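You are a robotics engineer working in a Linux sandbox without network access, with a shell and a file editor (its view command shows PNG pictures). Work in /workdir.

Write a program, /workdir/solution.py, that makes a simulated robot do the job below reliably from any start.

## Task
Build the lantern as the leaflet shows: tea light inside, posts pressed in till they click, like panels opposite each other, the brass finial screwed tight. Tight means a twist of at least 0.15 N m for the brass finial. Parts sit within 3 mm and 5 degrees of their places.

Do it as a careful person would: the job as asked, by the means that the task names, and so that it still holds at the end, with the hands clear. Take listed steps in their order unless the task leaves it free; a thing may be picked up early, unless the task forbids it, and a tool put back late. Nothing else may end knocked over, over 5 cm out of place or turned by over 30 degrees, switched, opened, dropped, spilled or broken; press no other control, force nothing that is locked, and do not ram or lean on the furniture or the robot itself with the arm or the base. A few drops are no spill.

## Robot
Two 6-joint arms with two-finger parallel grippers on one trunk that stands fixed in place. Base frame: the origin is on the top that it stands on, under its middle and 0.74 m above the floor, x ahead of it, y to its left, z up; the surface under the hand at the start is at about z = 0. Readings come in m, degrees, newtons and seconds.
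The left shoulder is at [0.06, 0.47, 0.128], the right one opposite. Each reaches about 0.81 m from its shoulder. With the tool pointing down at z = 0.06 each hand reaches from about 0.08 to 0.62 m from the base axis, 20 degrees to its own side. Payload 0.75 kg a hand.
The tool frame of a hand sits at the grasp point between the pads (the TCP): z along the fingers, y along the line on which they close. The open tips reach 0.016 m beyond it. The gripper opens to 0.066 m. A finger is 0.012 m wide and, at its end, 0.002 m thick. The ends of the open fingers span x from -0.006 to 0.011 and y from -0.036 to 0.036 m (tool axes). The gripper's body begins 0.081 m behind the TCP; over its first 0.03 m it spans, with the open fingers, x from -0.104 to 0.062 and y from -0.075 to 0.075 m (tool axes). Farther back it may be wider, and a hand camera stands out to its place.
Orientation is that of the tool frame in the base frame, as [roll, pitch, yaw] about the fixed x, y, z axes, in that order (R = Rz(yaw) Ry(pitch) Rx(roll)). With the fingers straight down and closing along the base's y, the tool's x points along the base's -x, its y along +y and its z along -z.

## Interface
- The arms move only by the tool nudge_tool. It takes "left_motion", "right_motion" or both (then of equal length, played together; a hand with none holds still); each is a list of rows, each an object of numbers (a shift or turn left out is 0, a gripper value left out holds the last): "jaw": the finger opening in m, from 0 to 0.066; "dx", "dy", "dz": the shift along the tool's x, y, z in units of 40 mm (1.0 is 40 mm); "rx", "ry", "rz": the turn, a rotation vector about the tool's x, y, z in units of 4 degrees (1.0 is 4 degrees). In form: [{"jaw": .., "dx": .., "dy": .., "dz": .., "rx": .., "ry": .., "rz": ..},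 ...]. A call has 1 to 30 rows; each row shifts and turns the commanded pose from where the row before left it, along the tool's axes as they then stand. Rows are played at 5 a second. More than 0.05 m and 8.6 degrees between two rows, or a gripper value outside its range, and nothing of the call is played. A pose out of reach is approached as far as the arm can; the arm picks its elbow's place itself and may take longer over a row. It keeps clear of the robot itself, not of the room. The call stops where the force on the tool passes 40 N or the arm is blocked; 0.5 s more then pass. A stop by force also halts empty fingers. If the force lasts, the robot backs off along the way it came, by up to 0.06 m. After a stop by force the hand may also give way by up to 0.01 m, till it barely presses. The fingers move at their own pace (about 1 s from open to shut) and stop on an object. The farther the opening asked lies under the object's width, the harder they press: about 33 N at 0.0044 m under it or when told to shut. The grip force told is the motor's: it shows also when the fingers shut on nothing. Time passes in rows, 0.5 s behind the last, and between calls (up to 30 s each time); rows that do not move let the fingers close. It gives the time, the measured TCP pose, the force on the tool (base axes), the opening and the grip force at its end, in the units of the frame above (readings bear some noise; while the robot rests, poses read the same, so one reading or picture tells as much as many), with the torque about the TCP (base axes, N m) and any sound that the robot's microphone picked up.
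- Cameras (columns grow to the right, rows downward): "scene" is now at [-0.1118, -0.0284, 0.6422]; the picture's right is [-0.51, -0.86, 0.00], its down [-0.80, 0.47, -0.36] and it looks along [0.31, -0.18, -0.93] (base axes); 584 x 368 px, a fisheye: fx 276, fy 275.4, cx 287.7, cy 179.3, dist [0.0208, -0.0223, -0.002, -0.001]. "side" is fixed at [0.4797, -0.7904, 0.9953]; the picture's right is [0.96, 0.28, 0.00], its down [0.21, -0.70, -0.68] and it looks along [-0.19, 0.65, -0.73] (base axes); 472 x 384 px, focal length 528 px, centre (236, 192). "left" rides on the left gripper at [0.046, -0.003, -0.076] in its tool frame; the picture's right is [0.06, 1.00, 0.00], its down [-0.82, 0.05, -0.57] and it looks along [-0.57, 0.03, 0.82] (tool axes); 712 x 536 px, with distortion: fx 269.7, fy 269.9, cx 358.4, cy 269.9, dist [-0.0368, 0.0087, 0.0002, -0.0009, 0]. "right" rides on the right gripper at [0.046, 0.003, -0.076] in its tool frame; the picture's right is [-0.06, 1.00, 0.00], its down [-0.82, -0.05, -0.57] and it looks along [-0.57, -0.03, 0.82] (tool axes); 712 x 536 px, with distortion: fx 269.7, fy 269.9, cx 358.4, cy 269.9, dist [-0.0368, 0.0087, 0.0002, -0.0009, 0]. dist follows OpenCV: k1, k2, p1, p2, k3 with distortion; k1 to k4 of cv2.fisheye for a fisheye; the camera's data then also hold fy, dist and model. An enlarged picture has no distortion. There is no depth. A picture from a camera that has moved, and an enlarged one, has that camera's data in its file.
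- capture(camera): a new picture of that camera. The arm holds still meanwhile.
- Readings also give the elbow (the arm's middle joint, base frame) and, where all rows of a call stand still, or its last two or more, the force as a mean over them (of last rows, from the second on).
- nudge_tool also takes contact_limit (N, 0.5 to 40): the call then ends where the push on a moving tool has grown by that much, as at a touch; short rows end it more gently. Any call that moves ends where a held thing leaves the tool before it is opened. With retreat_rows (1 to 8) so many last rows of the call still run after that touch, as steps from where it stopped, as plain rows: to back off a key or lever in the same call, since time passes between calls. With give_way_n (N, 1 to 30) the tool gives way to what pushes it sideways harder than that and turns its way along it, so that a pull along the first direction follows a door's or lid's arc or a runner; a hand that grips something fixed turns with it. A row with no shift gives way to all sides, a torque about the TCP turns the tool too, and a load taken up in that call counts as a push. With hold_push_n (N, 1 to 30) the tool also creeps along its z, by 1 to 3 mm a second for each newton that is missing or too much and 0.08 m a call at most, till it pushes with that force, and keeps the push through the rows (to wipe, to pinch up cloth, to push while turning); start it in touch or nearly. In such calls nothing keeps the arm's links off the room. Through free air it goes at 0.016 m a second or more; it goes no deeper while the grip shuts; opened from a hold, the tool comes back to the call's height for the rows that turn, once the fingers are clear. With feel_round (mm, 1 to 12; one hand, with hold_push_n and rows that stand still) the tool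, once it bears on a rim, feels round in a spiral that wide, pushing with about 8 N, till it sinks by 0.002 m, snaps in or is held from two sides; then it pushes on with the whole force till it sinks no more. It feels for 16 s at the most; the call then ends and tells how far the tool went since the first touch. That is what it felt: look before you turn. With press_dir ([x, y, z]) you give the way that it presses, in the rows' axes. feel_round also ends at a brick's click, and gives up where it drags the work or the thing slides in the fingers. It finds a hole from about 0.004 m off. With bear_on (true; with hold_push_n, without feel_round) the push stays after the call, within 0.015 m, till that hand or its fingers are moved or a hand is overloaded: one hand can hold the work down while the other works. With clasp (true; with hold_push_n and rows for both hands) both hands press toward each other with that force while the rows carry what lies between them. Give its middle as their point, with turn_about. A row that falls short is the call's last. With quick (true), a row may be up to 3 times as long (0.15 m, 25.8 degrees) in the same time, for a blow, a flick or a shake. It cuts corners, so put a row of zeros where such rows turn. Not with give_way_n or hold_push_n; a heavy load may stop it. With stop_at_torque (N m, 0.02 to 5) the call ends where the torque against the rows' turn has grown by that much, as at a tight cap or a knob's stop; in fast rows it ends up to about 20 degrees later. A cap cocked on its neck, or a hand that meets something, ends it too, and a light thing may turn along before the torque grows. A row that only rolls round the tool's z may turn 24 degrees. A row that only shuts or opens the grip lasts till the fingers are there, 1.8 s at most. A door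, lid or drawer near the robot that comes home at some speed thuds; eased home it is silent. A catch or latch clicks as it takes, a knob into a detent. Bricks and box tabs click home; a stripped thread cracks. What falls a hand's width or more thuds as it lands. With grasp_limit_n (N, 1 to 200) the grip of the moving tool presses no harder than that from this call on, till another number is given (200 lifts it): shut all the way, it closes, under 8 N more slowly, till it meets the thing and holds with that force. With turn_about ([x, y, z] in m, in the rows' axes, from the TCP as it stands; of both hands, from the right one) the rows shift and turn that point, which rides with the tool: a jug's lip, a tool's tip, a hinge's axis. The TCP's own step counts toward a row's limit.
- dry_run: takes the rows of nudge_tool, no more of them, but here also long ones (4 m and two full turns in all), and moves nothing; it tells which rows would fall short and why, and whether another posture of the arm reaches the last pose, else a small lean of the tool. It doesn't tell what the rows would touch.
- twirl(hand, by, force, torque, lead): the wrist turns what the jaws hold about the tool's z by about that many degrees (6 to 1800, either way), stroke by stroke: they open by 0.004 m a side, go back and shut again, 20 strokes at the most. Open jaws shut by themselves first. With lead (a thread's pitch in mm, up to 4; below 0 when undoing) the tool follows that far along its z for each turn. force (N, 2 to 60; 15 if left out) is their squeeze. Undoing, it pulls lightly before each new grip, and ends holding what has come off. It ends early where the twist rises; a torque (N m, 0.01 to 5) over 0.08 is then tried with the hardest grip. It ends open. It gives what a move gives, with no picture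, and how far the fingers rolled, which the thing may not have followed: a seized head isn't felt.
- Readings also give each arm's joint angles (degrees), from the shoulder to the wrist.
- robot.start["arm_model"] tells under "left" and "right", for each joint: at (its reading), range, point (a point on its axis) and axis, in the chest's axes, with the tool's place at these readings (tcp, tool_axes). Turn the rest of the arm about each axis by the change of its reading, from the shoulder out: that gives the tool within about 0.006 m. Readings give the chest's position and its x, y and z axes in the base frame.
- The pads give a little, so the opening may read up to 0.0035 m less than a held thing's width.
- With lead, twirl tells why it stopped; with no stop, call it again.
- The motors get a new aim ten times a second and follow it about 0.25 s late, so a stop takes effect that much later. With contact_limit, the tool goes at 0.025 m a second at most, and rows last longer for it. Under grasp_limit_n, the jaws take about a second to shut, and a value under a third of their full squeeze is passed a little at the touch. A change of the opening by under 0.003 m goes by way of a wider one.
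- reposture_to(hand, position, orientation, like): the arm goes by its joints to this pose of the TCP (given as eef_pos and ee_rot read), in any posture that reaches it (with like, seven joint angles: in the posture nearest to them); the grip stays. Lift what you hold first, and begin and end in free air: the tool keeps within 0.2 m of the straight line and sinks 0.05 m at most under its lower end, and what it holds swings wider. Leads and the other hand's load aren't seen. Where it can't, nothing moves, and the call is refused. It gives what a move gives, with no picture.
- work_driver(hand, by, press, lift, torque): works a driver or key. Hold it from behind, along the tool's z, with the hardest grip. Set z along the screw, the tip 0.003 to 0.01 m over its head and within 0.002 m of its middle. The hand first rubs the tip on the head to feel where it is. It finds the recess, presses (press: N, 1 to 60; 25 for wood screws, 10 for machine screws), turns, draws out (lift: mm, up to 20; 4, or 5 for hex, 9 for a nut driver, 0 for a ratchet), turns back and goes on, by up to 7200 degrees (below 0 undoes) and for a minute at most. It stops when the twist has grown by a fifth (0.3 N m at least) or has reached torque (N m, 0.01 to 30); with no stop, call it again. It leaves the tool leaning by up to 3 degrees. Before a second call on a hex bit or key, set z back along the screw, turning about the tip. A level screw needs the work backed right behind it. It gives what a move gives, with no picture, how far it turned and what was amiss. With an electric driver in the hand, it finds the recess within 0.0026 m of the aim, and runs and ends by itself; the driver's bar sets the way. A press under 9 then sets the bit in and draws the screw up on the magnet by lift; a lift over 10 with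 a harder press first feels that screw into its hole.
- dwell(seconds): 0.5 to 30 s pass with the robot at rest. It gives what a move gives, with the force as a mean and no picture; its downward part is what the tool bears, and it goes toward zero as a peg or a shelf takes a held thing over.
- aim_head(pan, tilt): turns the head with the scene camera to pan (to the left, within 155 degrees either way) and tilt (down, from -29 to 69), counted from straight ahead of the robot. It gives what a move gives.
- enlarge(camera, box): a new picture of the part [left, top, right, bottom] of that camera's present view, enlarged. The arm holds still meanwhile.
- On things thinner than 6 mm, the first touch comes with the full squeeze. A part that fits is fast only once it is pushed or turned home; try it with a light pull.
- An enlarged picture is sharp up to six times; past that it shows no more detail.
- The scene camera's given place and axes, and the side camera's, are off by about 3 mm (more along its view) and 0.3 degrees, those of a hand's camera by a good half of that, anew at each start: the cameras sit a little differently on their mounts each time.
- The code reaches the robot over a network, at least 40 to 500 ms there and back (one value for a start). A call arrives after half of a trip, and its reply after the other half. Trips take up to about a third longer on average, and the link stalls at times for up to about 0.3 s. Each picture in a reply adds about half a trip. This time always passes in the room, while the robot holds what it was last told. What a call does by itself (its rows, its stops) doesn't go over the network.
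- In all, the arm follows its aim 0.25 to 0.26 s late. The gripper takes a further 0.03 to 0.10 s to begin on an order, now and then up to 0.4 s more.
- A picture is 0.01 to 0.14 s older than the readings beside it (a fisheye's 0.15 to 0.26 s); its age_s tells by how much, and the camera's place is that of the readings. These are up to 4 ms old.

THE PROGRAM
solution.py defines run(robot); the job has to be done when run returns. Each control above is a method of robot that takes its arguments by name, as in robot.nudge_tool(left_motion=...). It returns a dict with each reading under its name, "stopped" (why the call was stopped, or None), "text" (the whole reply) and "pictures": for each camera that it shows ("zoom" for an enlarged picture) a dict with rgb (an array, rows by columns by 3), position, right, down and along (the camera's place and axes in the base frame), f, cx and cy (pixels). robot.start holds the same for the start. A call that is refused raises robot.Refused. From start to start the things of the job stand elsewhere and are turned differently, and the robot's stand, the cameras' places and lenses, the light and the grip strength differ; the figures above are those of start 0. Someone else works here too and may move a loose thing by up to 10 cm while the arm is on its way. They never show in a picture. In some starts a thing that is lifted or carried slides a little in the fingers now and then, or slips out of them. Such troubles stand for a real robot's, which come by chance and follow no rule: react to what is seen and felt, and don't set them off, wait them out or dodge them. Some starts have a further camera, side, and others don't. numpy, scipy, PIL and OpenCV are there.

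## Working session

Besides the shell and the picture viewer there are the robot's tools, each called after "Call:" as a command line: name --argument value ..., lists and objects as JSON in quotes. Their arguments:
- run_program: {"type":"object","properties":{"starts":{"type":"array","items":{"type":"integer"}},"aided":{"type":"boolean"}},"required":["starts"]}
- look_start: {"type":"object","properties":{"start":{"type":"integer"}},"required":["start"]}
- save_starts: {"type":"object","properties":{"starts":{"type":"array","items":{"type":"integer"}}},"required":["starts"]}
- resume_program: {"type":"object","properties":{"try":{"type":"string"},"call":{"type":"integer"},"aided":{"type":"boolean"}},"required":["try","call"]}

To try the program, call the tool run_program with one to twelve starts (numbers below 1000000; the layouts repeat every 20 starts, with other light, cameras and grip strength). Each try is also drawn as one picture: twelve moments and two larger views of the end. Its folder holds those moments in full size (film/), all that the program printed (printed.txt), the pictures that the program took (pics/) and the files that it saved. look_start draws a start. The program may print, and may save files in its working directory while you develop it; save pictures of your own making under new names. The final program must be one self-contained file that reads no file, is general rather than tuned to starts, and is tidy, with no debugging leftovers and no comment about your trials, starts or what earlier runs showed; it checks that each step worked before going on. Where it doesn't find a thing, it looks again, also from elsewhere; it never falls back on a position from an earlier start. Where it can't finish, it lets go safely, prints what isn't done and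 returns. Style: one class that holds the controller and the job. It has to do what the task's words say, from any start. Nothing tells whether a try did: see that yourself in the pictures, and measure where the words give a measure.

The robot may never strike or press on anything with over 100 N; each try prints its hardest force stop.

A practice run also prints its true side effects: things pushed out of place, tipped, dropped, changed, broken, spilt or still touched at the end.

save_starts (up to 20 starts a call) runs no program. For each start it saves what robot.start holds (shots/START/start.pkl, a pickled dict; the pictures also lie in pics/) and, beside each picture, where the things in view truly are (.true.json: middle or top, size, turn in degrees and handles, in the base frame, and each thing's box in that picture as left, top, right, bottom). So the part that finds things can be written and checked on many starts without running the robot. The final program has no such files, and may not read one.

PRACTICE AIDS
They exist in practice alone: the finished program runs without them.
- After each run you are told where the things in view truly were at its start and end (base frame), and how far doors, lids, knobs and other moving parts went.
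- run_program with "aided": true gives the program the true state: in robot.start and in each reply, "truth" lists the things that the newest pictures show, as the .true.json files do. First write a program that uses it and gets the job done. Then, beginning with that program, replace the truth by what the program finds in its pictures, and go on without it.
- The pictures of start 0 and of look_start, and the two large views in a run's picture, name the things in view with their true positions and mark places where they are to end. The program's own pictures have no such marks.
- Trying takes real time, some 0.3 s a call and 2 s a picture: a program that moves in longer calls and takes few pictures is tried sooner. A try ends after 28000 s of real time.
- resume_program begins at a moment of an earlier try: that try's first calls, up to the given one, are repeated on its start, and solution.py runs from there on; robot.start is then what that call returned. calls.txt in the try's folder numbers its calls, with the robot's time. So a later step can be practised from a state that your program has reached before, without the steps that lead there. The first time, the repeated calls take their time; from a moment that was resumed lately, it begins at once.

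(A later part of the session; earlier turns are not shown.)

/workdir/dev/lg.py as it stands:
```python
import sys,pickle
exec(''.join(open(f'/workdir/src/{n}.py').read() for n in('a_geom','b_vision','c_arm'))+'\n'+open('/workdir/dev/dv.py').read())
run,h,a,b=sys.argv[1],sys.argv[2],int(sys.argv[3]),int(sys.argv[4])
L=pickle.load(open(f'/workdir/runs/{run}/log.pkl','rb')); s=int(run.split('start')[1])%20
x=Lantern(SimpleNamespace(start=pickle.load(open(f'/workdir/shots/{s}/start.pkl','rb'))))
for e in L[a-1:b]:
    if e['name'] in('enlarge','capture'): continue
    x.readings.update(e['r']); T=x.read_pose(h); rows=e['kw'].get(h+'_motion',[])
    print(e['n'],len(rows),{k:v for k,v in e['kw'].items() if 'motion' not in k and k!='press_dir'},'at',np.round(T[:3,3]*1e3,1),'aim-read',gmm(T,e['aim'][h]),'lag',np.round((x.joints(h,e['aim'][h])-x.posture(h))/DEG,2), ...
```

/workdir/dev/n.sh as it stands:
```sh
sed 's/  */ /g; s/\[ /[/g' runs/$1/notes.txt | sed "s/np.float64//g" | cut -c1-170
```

```bash
cd /workdir; for s in 300 303 306 307 310 312 315; do echo == $s; sh dev/n.sh 032_start$s | grep -B2 "\] grip " | grep -v "fit\|^--" | cut -c1-100 | head -24; done 2>&1 | head -150
```

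```text
== 300
[482 922s] near [0.7 0.4 -2. ] [-0.1 -0.1 0.1]
[483 924s] near [1.7 0.7 -0. ] [0.3 0.1 0. ]
[485 926s] grip [0.8 0.4 0.1 0.2 0.2 -0. ] 0.0219
[502 955s] near [0.3 0.5 2.1] [0.2 -0.2 -0. ]
[503 956s] near [-0. -0.1 -1.1] [0. -0.1 -0.1]
[505 959s] grip [-0.3 -0.5 -1.8 -0.2 0. -0.1] 0.0233
[522 986s] near [0.1 0.1 -2.8] [-0. 0.2 0.2]
[523 988s] near [0.4 -0.1 0.5] [-0. 0. 0.2]
[525 990s] grip [-0. -0.1 -0.4 -0.1 0.1 0.2] 0.0214
[542 1018s] near [0.4 1. -0.6] [0.1 0.1 -0.1]
[543 1020s] near [-0.3 -0.3 -1.2] [-0.2 -0. -0.1]
[545 1022s] grip [-0.3 -0.8 -1.1 -0.4 0. -0.1] 0.023
[562 1049s] near [0.7 1.1 2.8] [0.2 -0.2 0. ]
[563 1051s] near [-0.7 -0.2 -2.6] [-0.3 0.1 0.1]
[565 1053s] grip [0.1 0.3 -4.3 -0. 0. 0. ] 0.0302
[579 1075s] near [1.5 -0.4 1.5] [0.1 0.1 -0.1]
[580 1077s] near [0.5 -0.4 0.8] [-0. 0. -0.2]
[582 1079s] grip [0.6 -0.5 1. -0. -0.1 -0.2] 0.022
[599 1108s] near [1. -0.7 -2.1] [-0.4 0. -0. ]
[600 1110s] near [0.5 0.6 1.4] [0.1 0.1 0. ]
[602 1112s] grip [0.8 0.7 0.9 0.1 -0. 0. ] 0.0231
[619 1139s] near [1. 0. -2.7] [-0.2 -0. -0. ]
[620 1141s] near [0.5 -0.8 0.6] [0.1 -0.3 -0. ]
[622 1143s] grip [0.3 -0.4 0.7 0.3 -0.3 -0. ] 0.0232
== 303
[326 666s] near [0.2 1.3 -1.1] [-0.2 0.2 0. ]
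[327 668s] near [-0.3 0.9 -0.2] [-0.3 -0.1 0.2]
[329 670s] grip [-0.6 0.5 -0.1 -0.3 -0.1 0.2] 0.0216
[344 696s] near [0.3 0.7 3. ] [0.1 -0.2 -0.1]
[345 698s] near [0.7 -0. 0.7] [0. -0.1 0.2]
[347 701s] grip [-0.5 0.4 0.7 0.1 0. 0.3] 0.0228
[362 726s] near [-0.1 0.7 2.4] [0.5 -0.3 0. ]
[363 728s] near [-0.4 0.2 -0.9] [0.2 -0. 0. ]
[365 730s] grip [-1. -0.7 -1.2 -0. 0.1 0.1] 0.0227
[382 760s] near [-0.9 0.2 2.2] [-0. -0.1 0.1]
[383 762s] near [0.4 0.3 1.1] [0. -0. -0.2]
[385 765s] grip [0.4 1. 1.1 0.2 -0. -0.2] 0.0216
[401 793s] near [0.4 0.9 -1.8] [-0.4 0.3 0.1]
[402 794s] near [0.1 -0. -0.1] [-0.3 -0.1 0.1]
[404 797s] grip [0. 0.2 -0.7 -0.2 -0.2 0.2] 0.0231
[419 822s] near [0.8 0.2 -0.8] [0.2 -0. -0. ]
[421 824s] grip [-0. -0.6 -0.5 0. 0.2 -0. ] 0.0215
[436 851s] near [0. 0.3 0.5] [0.3 -0.1 -0. ]
[438 853s] grip [-0.8 -0.1 0.6 0.2 -0. 0.1] 0.0231
[453 879s] near [0.8 0.1 0.7] [0.1 -0.1 0. ]
[455 882s] grip [1.4 1.5 0.8 0.4 -0.2 -0.1] 0.022
== 306
[386 753s] near [-0.2 -0. -1.5] [-0.2 0. -0.2]
[387 755s] near [0. 0.6 2.6] [0.1 -0.2 -0. ]
[389 757s] grip [-0.4 0.5 2.3 0.1 -0.1 -0. ] 0.0225
[405 786s] near [0.5 0.2 -1.9] [-0.1 0.2 -0.1]
[406 788s] near [0.4 0.3 -0.7] [-0.1 0. 0.2]
[408 790s] grip [0.3 -0.5 -0.2 -0.2 0. 0.2] 0.023
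[425 820s] near [-0.2 -0.8 1.4] [0. -0.1 -0.2]
[426 822s] near [-0.1 -0.9 4.9] [0.2 -0.2 0.2]
[428 824s] grip [-0.2 -1. 4.5 0.2 -0.2 0.2] 0.0226
[445 852s] near [-2.1 0.2 1.9] [-0. 0.1 -0.1]
[446 854s] near [0.6 -0.4 0.6] [-0. -0.1 0.3]
[448 856s] grip [0.1 -1.2 -0.4 -0.2 0. 0.3] 0.0231
[463 882s] near [0.5 0.7 -3.5] [-0.2 -0.1 -0.2]
[464 884s] near [0.4 0.5 -0.1] [-0.1 0. 0.1]
[466 886s] grip [0.5 0.7 0.3 0.1 0. 0.1] 0.0226
[483 917s] near [0.7 -0.1 -1.7] [-0.3 -0. 0.1]
[484 919s] near [-0.6 0. -0.5] [-0.1 -0. -0. ]
[486 921s] grip [-1.1 -0.6 -1.1 -0.4 0.1 -0. ] 0.0229
[503 952s] near [0.7 -0.6 4. ] [0.2 -0.3 0. ]
[504 954s] near [-0.8 0.2 1.4] [0.2 0.1 0.2]
[506 956s] grip [-0.4 -0.2 0.1 0. 0.1 0.2] 0.0228
[523 985s] near [-0.3 -0.3 -1.5] [-0.2 0.1 0. ]
[524 986s] near [0.1 -0.1 2.4] [0.1 -0.1 0.2]
[526 989s] grip [-0.1 0. 2. 0.1 -0.1 0.2] 0.023
== 307
[410 823s] near [0.3 -1.5 -2.6] [-0. 0. -0.4]
[411 825s] near [-0.3 0.7 -1.2] [0.3 0. 0. ]
[413 827s] grip [-0.1 0.4 -3.2 0.2 0. 0. ] 0.0268
== 310
[398 770s] near [-1.4 0.6 2.8] [-0. -0.2 -0. ]
[399 772s] near [0.1 0.4 -1.1] [-0.1 0. -0.2]
[401 774s] grip [0.6 0.3 -1.9 -0.1 0. -0.3] 0.0216
[418 807s] near [-0.7 -0.8 8.1] [0.5 -0.4 0.1]
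[419 809s] near [0.1 0.9 -1.4] [-0.1 0.1 -0.1]
[421 811s] grip [0.4 1.2 -1.8 0. 0.1 -0.2] 0.0231
[437 842s] near [1. 0.2 -0.7] [-0.2 0.2 -0.1]
[438 844s] near [-0.1 0.8 -0.3] [-0.2 0. 0.2]
[440 846s] grip [1.9 0.1 -2.9 -0.4 -0.1 -0.2] 0.0306
[457 890s] near [1.1 0.9 -1.7] [0.2 0. 0. ]
[458 892s] near [0.8 0.2 -0.4] [0.1 -0. -0.1]
[460 894s] grip [1. -0.2 -0.6 -0.1 -0.1 -0.1] 0.0215
[475 918s] near [-0.1 -0.3 3.2] [0.1 -0. 0.2]
[476 920s] near [-0.6 0.1 -0.2] [0. -0.1 -0.2]
[478 922s] grip [-0.3 -1.6 -2.2 -0.2 -0.1 -0.6] 0.0299
[491 946s] near [1.6 -1.1 0.5] [-0.2 -0.1 -0.1]
[492 948s] near [0.1 -0.7 0. ] [0.2 -0.1 -0.3]
[494 950s] grip [-0.1 -1.5 0.1 0.1 -0.1 -0.3] 0.023
[509 975s] near [0.8 0.5 -2.4] [-0.1 -0.1 0.2]
[510 977s] near [0.5 0.1 -1.1] [-0.1 0.1 -0.4]
[512 980s] grip [0.3 0.3 -0.3 0. 0.1 -0.5] 0.0226
[529 1009s] near [0.9 -0.7 -1.1] [0.1 -0. 0.1]
[530 1011s] near [-0.9 -0.2 6.2] [0.5 -0.4 -0. ]
[532 1013s] grip [-1. -0.2 6.2 0.5 -0.4 -0. ] 0.023
== 312
[372 736s] near [1. 0. -0.4] [-0. 0.1 0.2]
[373 738s] near [-0. -0.2 -0.5] [-0.4 -0. 0. ]
[375 740s] grip [0.2 -0.5 -0.5 -0.5 0. 0. ] 0.0222
[391 767s] near [0.3 -0. 3.2] [-0.1 0. 0.2]
[392 768s] near [-0.3 -0.5 0.1] [-0.1 -0.1 0.2]
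[394 770s] grip [0. -1. 0. -0.2 -0.1 0.2] 0.0232
[409 794s] near [-0.3 -1.2 -0.9] [0.2 -0.1 -0.3]
[410 796s] near [-0.1 -0.4 -1. ] [0.3 0.1 -0.1]
[412 798s] grip [0.3 -1.3 -1.2 0. 0. -0.1] 0.0218
[427 822s] near [0.4 -0.8 3. ] [-0.3 0.2 0.3]
[428 824s] near [-0.4 0.1 -0.4] [-0.2 0.1 0.1]
[430 826s] grip [-0.3 0.3 -0.3 -0.2 0.1 0.1] 0.0229
[447 855s] near [0.3 -0.4 -1.9] [0. -0.1 0. ]
[448 857s] near [0. -0.7 0. ] [-0.1 0.1 0.1]
[450 859s] grip [0.1 -0.8 -0.1 -0.2 0.1 0.1] 0.0228
[465 881s] near [0.1 -0.4 0.9] [-0.1 0.2 0.3]
[467 883s] grip [0.2 -0.3 0.9 -0.1 0.2 0.3] 0.0216
[484 910s] near [-0.1 -0.2 1.8] [-0.1 0.1 0.2]
[485 912s] near [0.3 0.7 -1.4] [0.1 0. -0.3]
[487 914s] grip [0.6 0.1 -1.7 -0.1 -0.1 -0.3] 0.0229
[503 938s] near [0.2 0.7 2.4] [0.2 0.1 -0. ]
[504 940s] near [-0.3 -0.4 0.5] [-0.2 -0. -0. ]
[506 942s] grip [-0.3 -1.5 -1.1 -0.4 -0.1 -0. ] 0.022
== 315
[443 878s] near [-0.9 -0.7 -1.5] [-0. -0.1 -0.1]
[444 880s] near [0.2 0.5 2. ] [-0.2 0.1 0. ]
[446 882s] grip [0.4 0.7 1.6 -0.1 0.1 0.1] 0.0216
[461 910s] near [0.1 0. 0.6] [-0. -0.2 0.3]
[463 913s] grip [0.6 -1.3 -1.7 -0.2 -0.2 0.3] 0.0223
[479 941s] near [0.1 -0.9 -3. ] [0.3 0.3 -0. ]
[480 943s] near [0.6 -0.3 -0. ] [-0. -0. -0.2]
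[482 946s] grip [0.8 -0.7 -2.4 -0. -0. -0.1] 0.0233
[497 974s] near [-0. 0.4 -1.6] [0.2 0.1 0.1]
[498 976s] near [-0. 0.5 0.3] [0.5 0. 0.2]
[500 979s] grip [-0.6 0.9 -1.2 0.6 0.3 0.2] 0.0216
[517 1010s] near [-0.3 -0.5 -1.4] [-0. -0. 0.1]
[518 1012s] near [-0.1 0.1 -0.5] [0.1 -0. -0.3]
[520 1015s] grip [0.4 0.4 -1.6 0.1 -0.1 -0.2] 0.023
[536 1042s] near [-0.2 0.4 5.7] [-0.3 -0.2 -0.1]
[537 1044s] near [-0.1 -0. -0.3] [-0.1 -0.1 0.1]
[539 1046s] grip [-0.8 0.2 -1.6 -0. -0. 0.1] 0.0229
[556 1080s] near [-0.1 -0.4 -0. ] [-0. -0.1 -0.3]
[558 1082s] HEARD pop
[558 1082s] grip [-0.2 0.9 -0.6 0.3 0.1 -0.2] 0.0216
[575 1114s] near [-0.4 -0.5 -1.8] [0.3 0.1 -0.1]
[576 1116s] near [1. -0.5 -4.4] [0.1 0.3 0.1]
[578 1118s] grip [1.4 -0.7 -4.7 -0. 0.1 0.1] 0.0268
```

```bash
cd /workdir; python3 dev/lg.py 032_start302 right 1 24 t | cut -c1-260; python3 dev/lg.py 032_start302 right 225 238 t | cut -c1-260
```

```text
1 0 {} at [278.8 -70.2 262.5] aim-read [-0.2 -0.4  0.1 -0.1 -0.   0. ] lag [ 0.02 -0.03  0.03 -0.05  0.09  0.  ] F [2.1, 2.7, 2.7] 
2 12 {} at [ 280.4 -449.5  277.3] aim-read [-0.8 -1.7 -0.5 -1.  -0.3  0.1] lag [ 0.5  -0.31  0.32 -1.02 -0.19  0.2 ] F [6.1, 2.5, 4.2] 
3 0 {'pan': 0, 'tilt': 62} at [ 279.6 -449.9  276.8] aim-read [-0.  -1.3  0.  -1.  -0.4  0. ] lag [ 0.58 -0.2   0.14 -1.01 -0.22  0.38] F [4.9, 2.3, 4.6] 
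9 0 {} at [ 279.2 -450.2  276.4] aim-read [ 0.4 -1.   0.4 -1.  -0.4  0.1] lag [ 0.65 -0.11 -0.   -1.01 -0.16  0.35] F [4.6, 1.3, 3.2] 
11 0 {} at [ 279.  -450.5  276.2] aim-read [ 0.6 -0.7  0.6 -1.  -0.4  0.1] lag [ 0.72 -0.06 -0.08 -1.01 -0.14  0.43] F [3.1, 1.4, 2.1] 
13 0 {} at [ 278.8 -450.7  276.1] aim-read [ 0.8 -0.5  0.7 -1.  -0.4  0.1] lag [ 0.77 -0.02 -0.13 -1.01 -0.13  0.47] F [3.0, 0.6, 2.2] 
15 0 {} at [ 278.6 -450.9  276. ] aim-read [ 1.  -0.3  0.8 -1.  -0.4  0.1] lag [ 0.82  0.02 -0.18 -1.01 -0.12  0.52] F [2.8, 1.8, 0.4] 
16 24 {} at [312.6 -41.4 228.5] aim-read [-2.4  2.  -1.7  0.2  0.   0.8] lag [ 0.3  -0.21  0.69  0.13 -0.68 -0.42] F [-9.1, -15.3, -8.1] 
18 13 {} at [377.  -71.9 205.6] aim-read [ 1.8 -8.2 -1.8 -2.3  1.3 -4.3] lag [-0.78  2.9  -5.13  0.49  4.39  4.33] F [-7.3, -7.5, -6.2] 
20 16 {} at [339.4 -13.8 192. ] aim-read [ 4.   1.7  5.5 -0.2 -0.3 -3.5] lag [ 0.23 -0.13 -0.92 -1.27 -0.43  3.93] F [11.5, 14.0, 2.7] 
22 22 {} at [ 304.9 -457.5  269. ] aim-read [-23.6   5.    7.8  -2.2   0.3  -4.8] lag [ 3.86 -3.72  1.33 -2.59  2.97  8.25] F [5.2, 1.6, 4.8] 
23 0 {} at [ 303.5 -458.7  268.3] aim-read [-22.2   6.2   8.5  -2.2   0.3  -4.4] lag [ 4.12 -3.44  0.96 -2.59  3.04  8.11] F [1.1, -0.5, 0.6] 
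225 0 {} at [ 303.6 -459.8  268.7] aim-read [-22.3   7.3   8.1  -2.1   0.1  -4.1] lag [ 4.28 -3.58  1.16 -2.46  2.8   7.98] F [-0.5, -0.3, -0.3] 
226 0 {} at [ 303.6 -459.8  268.7] aim-read [-22.3   7.3   8.1  -2.1   0.1  -4.1] lag [ 4.28 -3.58  1.16 -2.46  2.8   7.98] F [1.1, 0.6, 0.0] 
230 0 {} at [ 303.6 -459.8  268.7] aim-read [-22.3   7.3   8.1  -2.1   0.1  -4.1] lag [ 4.28 -3.58  1.16 -2.46  2.8   7.98] F [-0.1, -0.9, 1.5] 
231 17 {} at [ 403.3 -118.7  143.5] aim-read [ 4.3 -1.4 -0.3 -0.9 -0.2 -3.7] lag [ 0.37 -0.3   0.22 -2.11 -1.5   4.56] F [-7.6, -6.7, -1.2] 
233 4 {} at [ 408.6 -105.4  115.6] aim-read [-0.1 -4.5 -5.6 -1.6  0.7 -4.2] lag [ 0.48 -0.43  1.22 -2.5  -1.49  5.63] F [0.1, -0.4, 4.3] 
234 6 {} at [ 410.9 -100.1  104.7] aim-read [-1.  -5.3 -5.9 -1.6  0.5 -3.6] lag [ 0.46 -0.57  1.54 -2.47 -1.58  4.96] F [1.6, -0.1, 3.7] 
235 6 {} at [ 410.7 -100.7  102.7] aim-read [-0.5 -5.4 -4.3 -1.4  0.5 -3.6] lag [ 0.34 -0.62  1.36 -2.31 -1.33  4.86] F [2.4, 0.8, 3.7] 
236 1 {} at [ 410.5 -100.9  102.1] aim-read [-0.3 -5.2 -3.7 -1.3  0.4 -3.6] lag [ 0.32 -0.66  1.34 -2.24 -1.36  4.74] F [-1.1, -3.4, 2.7] 
237 7 {} at [ 409.6 -101.9  127.8] aim-read [ 2.7 -2.7 11.7 -0.5 -0.9 -4.1] lag [ 0.51 -1.75  0.16 -2.86 -0.92  5.81] F [0.1, -0.4, -5.9] 
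238 25 {} at [254.8  98.7 263.1] aim-read [14.6  9.8 -8.9 -1.3  0.4 -3.5] lag [-0.38  5.8  -8.92 -1.88  4.03  3.65] F [1.6, 1.4, 3.5] 
```

```bash
cd /workdir; python3 - <<'E'
import pickle,numpy as np,glob,collections,re
L=pickle.load(open('runs/032_start302/log.pkl','rb'))
for n in (16,18,20):
    print(L[n-1]['r']['text']); print({k:v for k,v in L[n-1]['r'].items() if k!='text' and not k.startswith('left') and k!='truth'}); print('--')
# all extra keys over all runs
c=collections.Counter(); ex={}
for f in glob.glob('runs/0[23]*/log.pkl'):
    for e in pickle.load(open(f,'rb')):
        for k in e['r']:
            c[k]+=1; ex.setdefault(k,(f,e['n'],str(e['r'][k])[:150]))
for k,v in c.items(): print(k,v,ex[k] if v<3000 else '')
E
```

```text
clock: 36.5
left_eef_pos: [0.2804, 0.4534, 0.2786]
left_ee_rot: [178.1, -1.4, 170.8]
left_wrist_force: [4.4, -2.0, 3.1]
left_wrist_torque: [-0.04, -0.1, -0.16]
left_width: 0.0662
left_grip_force: 0.1
left_joint angles: [6.1, -24.4, 0.0, 104.4, -2.1, 101.4, -3.6]
left_elbow: [-0.0059, 0.4787, 0.4274]
right_eef_pos: [0.3126, -0.0414, 0.2285]
right_ee_rot: [-179.4, -0.8, -90.0]
right_wrist_force: [-9.1, -15.3, -8.1]
right_wrist_torque: [0.1, 0.06, -0.07]
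right_width: 0.0658
right_grip_force: 0.0
right_joint angles: [59.9, 31.9, 0.0, 43.3, -0.9, 105.3, -30.5]
right_elbow: [0.1657, -0.2893, 0.352]
right joints allow a turn about the tool's z of: [200.0, -140.0]
chest position: [-0.0001, 0.0001, 0.128]
chest axes: [[1.0, 0.0, 0.0], [0.0, 1.0, 0.0], [0.0, 0.0, 1.0]]
head pan, tilt: [0.0, 62.1]
{'stopped': None, 'clock': 36.5, 'right_eef_pos': [0.3126, -0.0414, 0.2285], 'right_ee_rot': [-179.4, -0.8, -90.0], 'right_wrist_force': [-9.1, -15.3, -8.1], 'right_wrist_torque': [0.1, 0.06, -0.07], 'right_width': 0.0658, 'right_grip_force': 0.0, 'right_joint angles': [59.9, 31.9, 0.0, 43.3, -0.9, 105.3, -30.5], 'right_elbow': [0.1657, -0.2893, 0.352], "right joints allow a turn about the tool's z of": [200.0, -140.0], 'chest position': [-0.0001, 0.0001, 0.128], 'chest axes': [[1.0, 0.0, 0.0], [0.0, 1.0, 0.0], [0.0, 0.0, 1.0]], 'head pan, tilt': [0.0, 62.1]}
--
clock: 40.9
left_eef_pos: [0.2801, 0.4536, 0.2784]
left_ee_rot: [178.1, -1.5, 170.8]
left_wrist_force: [3.8, 0.3, 1.5]
left_wrist_torque: [-0.08, -0.03, -0.16]
left_width: 0.0662
left_grip_force: 0.0
left_joint angles: [6.1, -24.4, 0.0, 104.5, -2.1, 101.4, -3.5]
left_elbow: [-0.0059, 0.4787, 0.4274]
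right_eef_pos: [0.377, -0.0719, 0.2056]
right_ee_rot: [178.8, -11.1, -160.2]
right_wrist_force: [-7.3, -7.5, -6.2]
right_wrist_torque: [1.78, -1.45, -0.21]
right_width: 0.0658
right_grip_force: 0.1
right_joint angles: [48.9, 49.5, 0.0, 16.0, 7.8, 123.4, 33.0]
right_elbow: [0.234, -0.2698, 0.2783]
right hand out of reach, approached as far as the arm can: row 12 (row 12: joint 5 at its end (1 is at the shoulder); short by 0.003 m and 2.0 degrees)
right joints allow a turn about the tool's z of: [140.0, -200.0]
chest position: [-0.0001, 0.0001, 0.128]
chest axes: [[1.0, 0.0, 0.0], [0.0, 1.0, 0.0], [0.0, 0.0, 1.0]]
head pan, tilt: [0.0, 62.1]
{'stopped': None, 'clock': 40.9, 'right_eef_pos': [0.377, -0.0719, 0.2056], 'right_ee_rot': [178.8, -11.1, -160.2], 'right_wrist_force': [-7.3, -7.5, -6.2], 'right_wrist_torque': [1.78, -1.45, -0.21], 'right_width': 0.0658, 'right_grip_force': 0.1, 'right_joint angles': [48.9, 49.5, 0.0, 16.0, 7.8, 123.4, 33.0], 'right_elbow': [0.234, -0.2698, 0.2783], 'right hand out of reach, approached as far as the arm can': 'row 12 (row 12: joint 5 at its end (1 is at the shoulder); short by 0.003 m and 2.0 degrees)', "right joints allow a turn about the tool's z of": [140.0, -200.0], 'chest position': [-0.0001, 0.0001, 0.128], 'chest axes': [[1.0, 0.0, 0.0], [0.0, 1.0, 0.0], [0.0, 0.0, 1.0]], 'head pan, tilt': [0.0, 62.1]}
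--
clock: 46.1
left_eef_pos: [0.2798, 0.4539, 0.2779]
left_ee_rot: [178.0, -1.5, 170.9]
left_wrist_force: [3.1, -0.8, 1.5]
left_wrist_torque: [-0.04, -0.1, -0.08]
left_width: 0.0662
left_grip_force: 0.0
left_joint angles: [6.0, -24.5, 0.0, 104.5, -2.1, 101.4, -3.5]
left_elbow: [-0.0112, 0.4774, 0.425]
right_eef_pos: [0.3394, -0.0138, 0.192]
right_ee_rot: [179.4, 25.2, -71.2]
right_wrist_force: [11.5, 14.0, 2.7]
right_wrist_torque: [-0.19, 0.0, -0.11]
right_width: 0.0658
right_grip_force: 0.1
right_joint angles: [50.6, 26.4, 0.0, 63.1, 22.0, 78.0, -60.6]
right_elbow: [0.1766, -0.3242, 0.3691]
right joints allow a turn about the tool's z of: [230.0, -110.0]
chest position: [-0.0001, 0.0001, 0.128]
chest axes: [[1.0, 0.0, 0.0], [0.0, 1.0, 0.0], [0.0, 0.0, 1.0]]
head pan, tilt: [0.0, 62.1]
{'stopped': None, 'clock': 46.1, 'right_eef_pos': [0.3394, -0.0138, 0.192], 'right_ee_rot': [179.4, 25.2, -71.2], 'right_wrist_force': [11.5, 14.0, 2.7], 'right_wrist_torque': [-0.19, 0.0, -0.11], 'right_width': 0.0658, 'right_grip_force': 0.1, 'right_joint angles': [50.6, 26.4, 0.0, 63.1, 22.0, 78.0, -60.6], 'right_elbow': [0.1766, -0.3242, 0.3691], "right joints allow a turn about the tool's z of": [230.0, -110.0], 'chest position': [-0.0001, 0.0001, 0.128], 'chest axes': [[1.0, 0.0, 0.0], [0.0, 1.0, 0.0], [0.0, 0.0, 1.0]], 'head pan, tilt': [0.0, 62.1]}
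--
stopped 16822 
text 16822 
clock 12914 
left_eef_pos 12914 
left_ee_rot 12914 
left_wrist_force 12914 
left_wrist_torque 12914 
left_width 12914 
left_grip_force 12914 
left_joint angles 12914 
left_elbow 12914 
right_eef_pos 12914 
right_ee_rot 12914 
right_wrist_force 12914 
right_wrist_torque 12914 
right_width 12914 
right_grip_force 12914 
right_joint angles 12914 
right_elbow 12914 
left joints allow a turn about the tool's z of 8287 
chest position 12914 
chest axes 12914 
head pan, tilt 12914 
truth 16822 
right joints allow a turn about the tool's z of 4556 
taken 1387 ('runs/032_start315/log.pkl', 4, '')
1.72 times; it has an f, cx and cy of its own 69 ('runs/032_start315/log.pkl', 5, '')
1.69 times; it has an f, cx and cy of its own 14 ('runs/032_start315/log.pkl', 6, '')
2.78 times; it has an f, cx and cy of its own 9 ('runs/032_start315/log.pkl', 7, '')
2.81 times; it has an f, cx and cy of its own 7 ('runs/032_start315/log.pkl', 8, '')
1.43 times; it has an f, cx and cy of its own 318 ('runs/032_start315/log.pkl', 10, '')
1.63 times; it has an f, cx and cy of its own 146 ('runs/032_start315/log.pkl', 25, '')
left_mean force 1060 ('runs/032_start315/log.pkl', 28, '[1.92, -2.41, 4.47]')
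right_mean force 1060 ('runs/032_start315/log.pkl', 28, '[1.71, 0.49, 0.44]')
1.56 times; it has an f, cx and cy of its own 301 ('runs/032_start315/log.pkl', 31, '')
5.07 times; it has an f, cx and cy of its own 58 ('runs/032_start315/log.pkl', 32, '')
5.08 times; it has an f, cx and cy of its own 38 ('runs/032_start315/log.pkl', 80, '')
1.32 times; it has an f, cx and cy of its own 146 ('runs/032_start315/log.pkl', 128, '')
5.09 times; it has an f, cx and cy of its own 20 ('runs/032_start315/log.pkl', 129, '')
1.64 times; it has an f, cx and cy of its own 71 ('runs/032_start315/log.pkl', 132, '')
5.04 times; it has an f, cx and cy of its own 84 ('runs/032_start315/log.pkl', 140, '')
5.03 times; it has an f, cx and cy of its own 28 ('runs/032_start315/log.pkl', 165, '')
heard 560 ('runs/032_start315/log.pkl', 175, 'snap')
4.83 times; it has an f, cx and cy of its own 5 ('runs/032_start315/log.pkl', 180, '')
1.65 times; it has an f, cx and cy of its own 66 ('runs/032_start315/log.pkl', 183, '')
5.10 times; it has an f, cx and cy of its own 35 ('runs/032_start315/log.pkl', 190, '')
5.02 times; it has an f, cx and cy of its own 18 ('runs/032_start315/log.pkl', 211, '')
4.80 times; it has an f, cx and cy of its own 4 ('runs/032_start315/log.pkl', 223, '')
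5.01 times; it has an f, cx and cy of its own 19 ('runs/032_start315/log.pkl', 245, '')
4.88 times; it has an f, cx and cy of its own 5 ('runs/032_start315/log.pkl', 255, '')
4.87 times; it has an f, cx and cy of its own 4 ('runs/032_start315/log.pkl', 266, '')
5.00 times; it has an f, cx and cy of its own 7 ('runs/032_start315/log.pkl', 276, '')
4.90 times; it has an f, cx and cy of its own 6 ('runs/032_start315/log.pkl', 287, '')
4.82 times; it has an f, cx and cy of its own 5 ('runs/032_start315/log.pkl', 309, '')
4.97 times; it has an f, cx and cy of its own 17 ('runs/032_start315/log.pkl', 321, '')
4.96 times; it has an f, cx and cy of its own 8 ('runs/032_start315/log.pkl', 331, '')
5.11 times; it has an f, cx and cy of its own 22 ('runs/032_start315/log.pkl', 344, '')
4.91 times; it has an f, cx and cy of its own 6 ('runs/032_start315/log.pkl', 356, '')
4.74 times; it has an f, cx and cy of its own 2 ('runs/032_start315/log.pkl', 376, '')
4.92 times; it has an f, cx and cy of its own 8 ('runs/032_start315/log.pkl', 390, '')
4.77 times; it has an f, cx and cy of its own 2 ('runs/032_start315/log.pkl', 400, '')
4.89 times; it has an f, cx and cy of its own 6 ('runs/032_start315/log.pkl', 414, '')
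4.75 times; it has an f, cx and cy of its own 4 ('runs/032_start315/log.pkl', 425, '')
1.22 times; it has an f, cx and cy of its own 326 ('runs/032_start315/log.pkl', 440, '')
4.98 times; it has an f, cx and cy of its own 21 ('runs/032_start315/log.pkl', 594, '')
stops so far 3582 
stopped in row 2 (left hand) 49 ('runs/032_start315/log.pkl', 614, 'the force on the tool passed its limit at 40 N (the readings are from after the stop); the commanded pose is now the measured one')
1.67 times; it has an f, cx and cy of its own 31 ('runs/030_start201/log.pkl', 6, '')
1.53 times; it has an f, cx and cy of its own 1 ('runs/030_start201/log.pkl', 10, '')
1.62 times; it has an f, cx and cy of its own 1 ('runs/030_start201/log.pkl', 14, '')
4.86 times; it has an f, cx and cy of its own 9 ('runs/022_start17/log.pkl', 28, '')
4.85 times; it has an f, cx and cy of its own 1 ('runs/022_start17/log.pkl', 52, '')
fingers rolled 10 ('runs/022_start17/log.pkl', 112, '3.0')
strokes 10 ('runs/022_start17/log.pkl', 112, '3')
2.66 times; it has an f, cx and cy of its own 2 ('runs/032_start312/log.pkl', 7, '')
2.85 times; it has an f, cx and cy of its own 2 ('runs/032_start312/log.pkl', 8, '')
5.13 times; it has an f, cx and cy of its own 33 ('runs/032_start312/log.pkl', 52, '')
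5.12 times; it has an f, cx and cy of its own 9 ('runs/032_start312/log.pkl', 99, '')
5.16 times; it has an f, cx and cy of its own 8 ('runs/032_start312/log.pkl', 131, '')
4.94 times; it has an f, cx and cy of its own 11 ('runs/032_start312/log.pkl', 152, '')
5.06 times; it has an f, cx and cy of its own 51 ('runs/032_start312/log.pkl', 163, '')
5.05 times; it has an f, cx and cy of its own 3 ('runs/032_start312/log.pkl', 287, '')
4.99 times; it has an f, cx and cy of its own 9 ('runs/032_start312/log.pkl', 331, '')
stopped in row 5 (left hand) 1 ('runs/032_start312/log.pkl', 638, 'the force on the tool passed its limit at 40 N (the readings are from after the stop); the commanded pose is now the measured one')
stopped in row 3 (left hand) 16 ('runs/032_start312/log.pkl', 646, 'the force on the tool passed its limit at 44 N (the readings are from after the stop); the commanded pose is now the measured one')
2.79 times; it has an f, cx and cy of its own 7 ('runs/029_start106/log.pkl', 6, '')
1.42 times; it has an f, cx and cy of its own 73 ('runs/029_start106/log.pkl', 23, '')
1.66 times; it has an f, cx and cy of its own 55 ('runs/031_start228/log.pkl', 6, '')
2.71 times; it has an f, cx and cy of its own 2 ('runs/031_start228/log.pkl', 7, '')
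2.87 times; it has an f, cx and cy of its own 4 ('runs/031_start228/log.pkl', 8, '')
2.86 times; it has an f, cx and cy of its own 5 ('runs/032_start300/log.pkl', 7, '')
2.72 times; it has an f, cx and cy of its own 16 ('runs/032_start300/log.pkl', 8, '')
5.14 times; it has an f, cx and cy of its own 15 ('runs/032_start300/log.pkl', 243, '')
1.31 times; it has an f, cx and cy of its own 2 ('runs/032_start300/log.pkl', 282, '')
4.93 times; it has an f, cx and cy of its own 8 ('runs/032_start300/log.pkl', 319, '')
4.81 times; it has an f, cx and cy of its own 6 ('runs/032_start300/log.pkl', 444, '')
stopped in row 2 (right hand) 11 ('runs/032_start300/log.pkl', 759, 'the force on the tool passed its limit at 40 N (the readings are from after the stop); the commanded pose is now the measured one')
stopped in row 6 (right hand) 5 ('runs/032_start300/log.pkl', 973, 'the force on the tool passed its limit at 40 N (the readings are from after the stop); the commanded pose is now the measured one')
1.23 times; it has an f, cx and cy of its own 24 ('runs/032_start300/log.pkl', 1038, '')
2.64 times; it has an f, cx and cy of its own 1 ('runs/025_start52/log.pkl', 6, '')
2.80 times; it has an f, cx and cy of its own 5 ('runs/029_start107/log.pkl', 7, '')
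1.71 times; it has an f, cx and cy of its own 36 ('runs/032_start310/log.pkl', 6, '')
5.15 times; it has an f, cx and cy of its own 9 ('runs/032_start310/log.pkl', 57, '')
4.64 times; it has an f, cx and cy of its own 3 ('runs/032_start310/log.pkl', 277, '')
1.60 times; it has an f, cx and cy of its own 16 ('runs/030_start208/log.pkl', 10, '')
2.83 times; it has an f, cx and cy of its own 2 ('runs/030_start208/log.pkl', 11, '')
2.62 times; it has an f, cx and cy of its own 2 ('runs/030_start208/log.pkl', 12, '')
4.20 times; it has an f, cx and cy of its own 2 ('runs/030_start208/log.pkl', 35, '')
stopped in row 9 (left hand) 1 ('runs/030_start208/log.pkl', 524, 'the torque grew by the amount asked; the commanded pose is now the measured one')
stopped in row 4 (left hand) 2 ('runs/030_start208/log.pkl', 632, 'the held thing left the tool; the commanded pose is now the measured one')
stopped in row 8 (left hand) 1 ('runs/030_start208/log.pkl', 703, 'the torque grew by the amount asked; the commanded pose is now the measured one')
stopped in row 23 (left hand) 1 ('runs/030_start208/log.pkl', 760, 'the torque grew by the amount asked; the commanded pose is now the measured one')
stopped in row 13 (left hand) 1 ('runs/030_start208/log.pkl', 868, 'the held thing left the tool; the commanded pose is now the measured one')
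2.75 times; it has an f, cx and cy of its own 1 ('runs/029_start101/log.pkl', 6, '')
2.76 times; it has an f, cx and cy of its own 1 ('runs/031_start221/log.pkl', 7, '')
1.59 times; it has an f, cx and cy of its own 11 ('runs/032_start302/log.pkl', 6, '')
2.56 times; it has an f, cx and cy of its own 2 ('runs/032_start302/log.pkl', 7, '')
2.94 times; it has an f, cx and cy of its own 2 ('runs/032_start302/log.pkl', 8, '')
right hand out of reach, approached as far as the arm can 1 ('runs/032_start302/log.pkl', 18, 'row 12 (row 12: joint 5 at its end (1 is at the shoulder); short by 0.003 m and 2.0 degrees)')
4.79 times; it has an f, cx and cy of its own 3 ('runs/032_start302/log.pkl', 87, '')
4.60 times; it has an f, cx and cy of its own 2 ('runs/032_start302/log.pkl', 135, '')
4.66 times; it has an f, cx and cy of its own 1 ('runs/032_start302/log.pkl', 169, '')
4.78 times; it has an f, cx and cy of its own 4 ('runs/032_start302/log.pkl', 192, '')
4.63 times; it has an f, cx and cy of its own 1 ('runs/032_start302/log.pkl', 216, '')
stopped in row 24 (right hand) 1 ('runs/032_start302/log.pkl', 256, 'the force on the tool passed its limit at 40 N (the readings are from after the stop); the commanded pose is now the measured one')
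4.70 times; it has an f, cx and cy of its own 3 ('runs/032_start302/log.pkl', 286, '')
4.72 times; it has an f, cx and cy of its own 1 ('runs/032_start302/log.pkl', 308, '')
4.73 times; it has an f, cx and cy of its own 2 ('runs/028_start15/log.pkl', 28, '')
2.70 times; it has an f, cx and cy of its own 22 ('runs/029_start109/log.pkl', 6, '')
2.88 times; it has an f, cx and cy of its own 22 ('runs/029_start109/log.pkl', 7, '')
4.76 times; it has an f, cx and cy of its own 2 ('runs/021_start5/log.pkl', 28, '')
2.65 times; it has an f, cx and cy of its own 2 ('runs/031_start225/log.pkl', 7, '')
1.57 times; it has an f, cx and cy of its own 4 ('runs/030_start213/log.pkl', 10, '')
4.56 times; it has an f, cx and cy of its own 1 ('runs/031_start224/log.pkl', 26, '')
2.82 times; it has an f, cx and cy of its own 15 ('runs/031_start237/log.pkl', 8, '')
1.50 times; it has an f, cx and cy of its own 1 ('runs/030_start200/log.pkl', 10, '')
the left upper arm leant on something, up to 43 N 1 ('runs/030_start200/log.pkl', 38, '')
hardest press of base, trunk or arm so far 564 ('runs/030_start200/log.pkl', 38, '41 N')
stopped in row 18 (left hand) 1 ('runs/030_start200/log.pkl', 38, 'the arm was blocked (upper arm on something outside); the commanded pose is now the measured one')
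4.69 times; it has an f, cx and cy of its own 1 ('runs/030_start200/log.pkl', 158, '')
4.61 times; it has an f, cx and cy of its own 1 ('runs/030_start200/log.pkl', 343, '')
stopped in row 8 (right hand) 1 ('runs/030_start200/log.pkl', 622, 'the torque grew by the amount asked; the commanded pose is now the measured one')
stopped in row 3 (right hand) 2 ('runs/030_start200/log.pkl', 676, 'the torque grew by the amount asked; the commanded pose is now the measured one')
stopped in row 4 (right hand) 1 ('runs/030_start200/log.pkl', 784, 'the held thing left the tool; the commanded pose is now the measured one')
stopped in row 6 (left hand) 1 ('runs/025_start48/log.pkl', 339, 'the force on the tool passed its limit at 40 N (the readings are from after the stop); the commanded pose is now the measured one')
4.42 times; it has an f, cx and cy of its own 2 ('runs/023_start2/log.pkl', 28, '')
4.43 times; it has an f, cx and cy of its own 2 ('runs/023_start2/log.pkl', 67, '')
4.44 times; it has an f, cx and cy of its own 2 ('runs/022_start2/log.pkl', 30, '')
1.61 times; it has an f, cx and cy of its own 1 ('runs/030_start206/log.pkl', 14, '')
4.95 times; it has an f, cx and cy of its own 2 ('runs/028_start19/log.pkl', 193, '')
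4.71 times; it has an f, cx and cy of its own 17 ('runs/031_start234/log.pkl', 59, '')
4.45 times; it has an f, cx and cy of its own 3 ('runs/028_start2/log.pkl', 28, '')
4.49 times; it has an f, cx and cy of its own 1 ('runs/028_start2/log.pkl', 43, '')
1.68 times; it has an f, cx and cy of its own 16 ('runs/032_start307/log.pkl', 6, '')
left hand out of reach, approached as far as the arm can 1 ('runs/027_start55/log.pkl', 243, "row 1 (row 1: the arm can't take that pose from this posture; short by 0.0 m and 3.0 degrees)")
2.77 times; it has an f, cx and cy of its own 1 ('runs/032_start306/log.pkl', 7, '')
```

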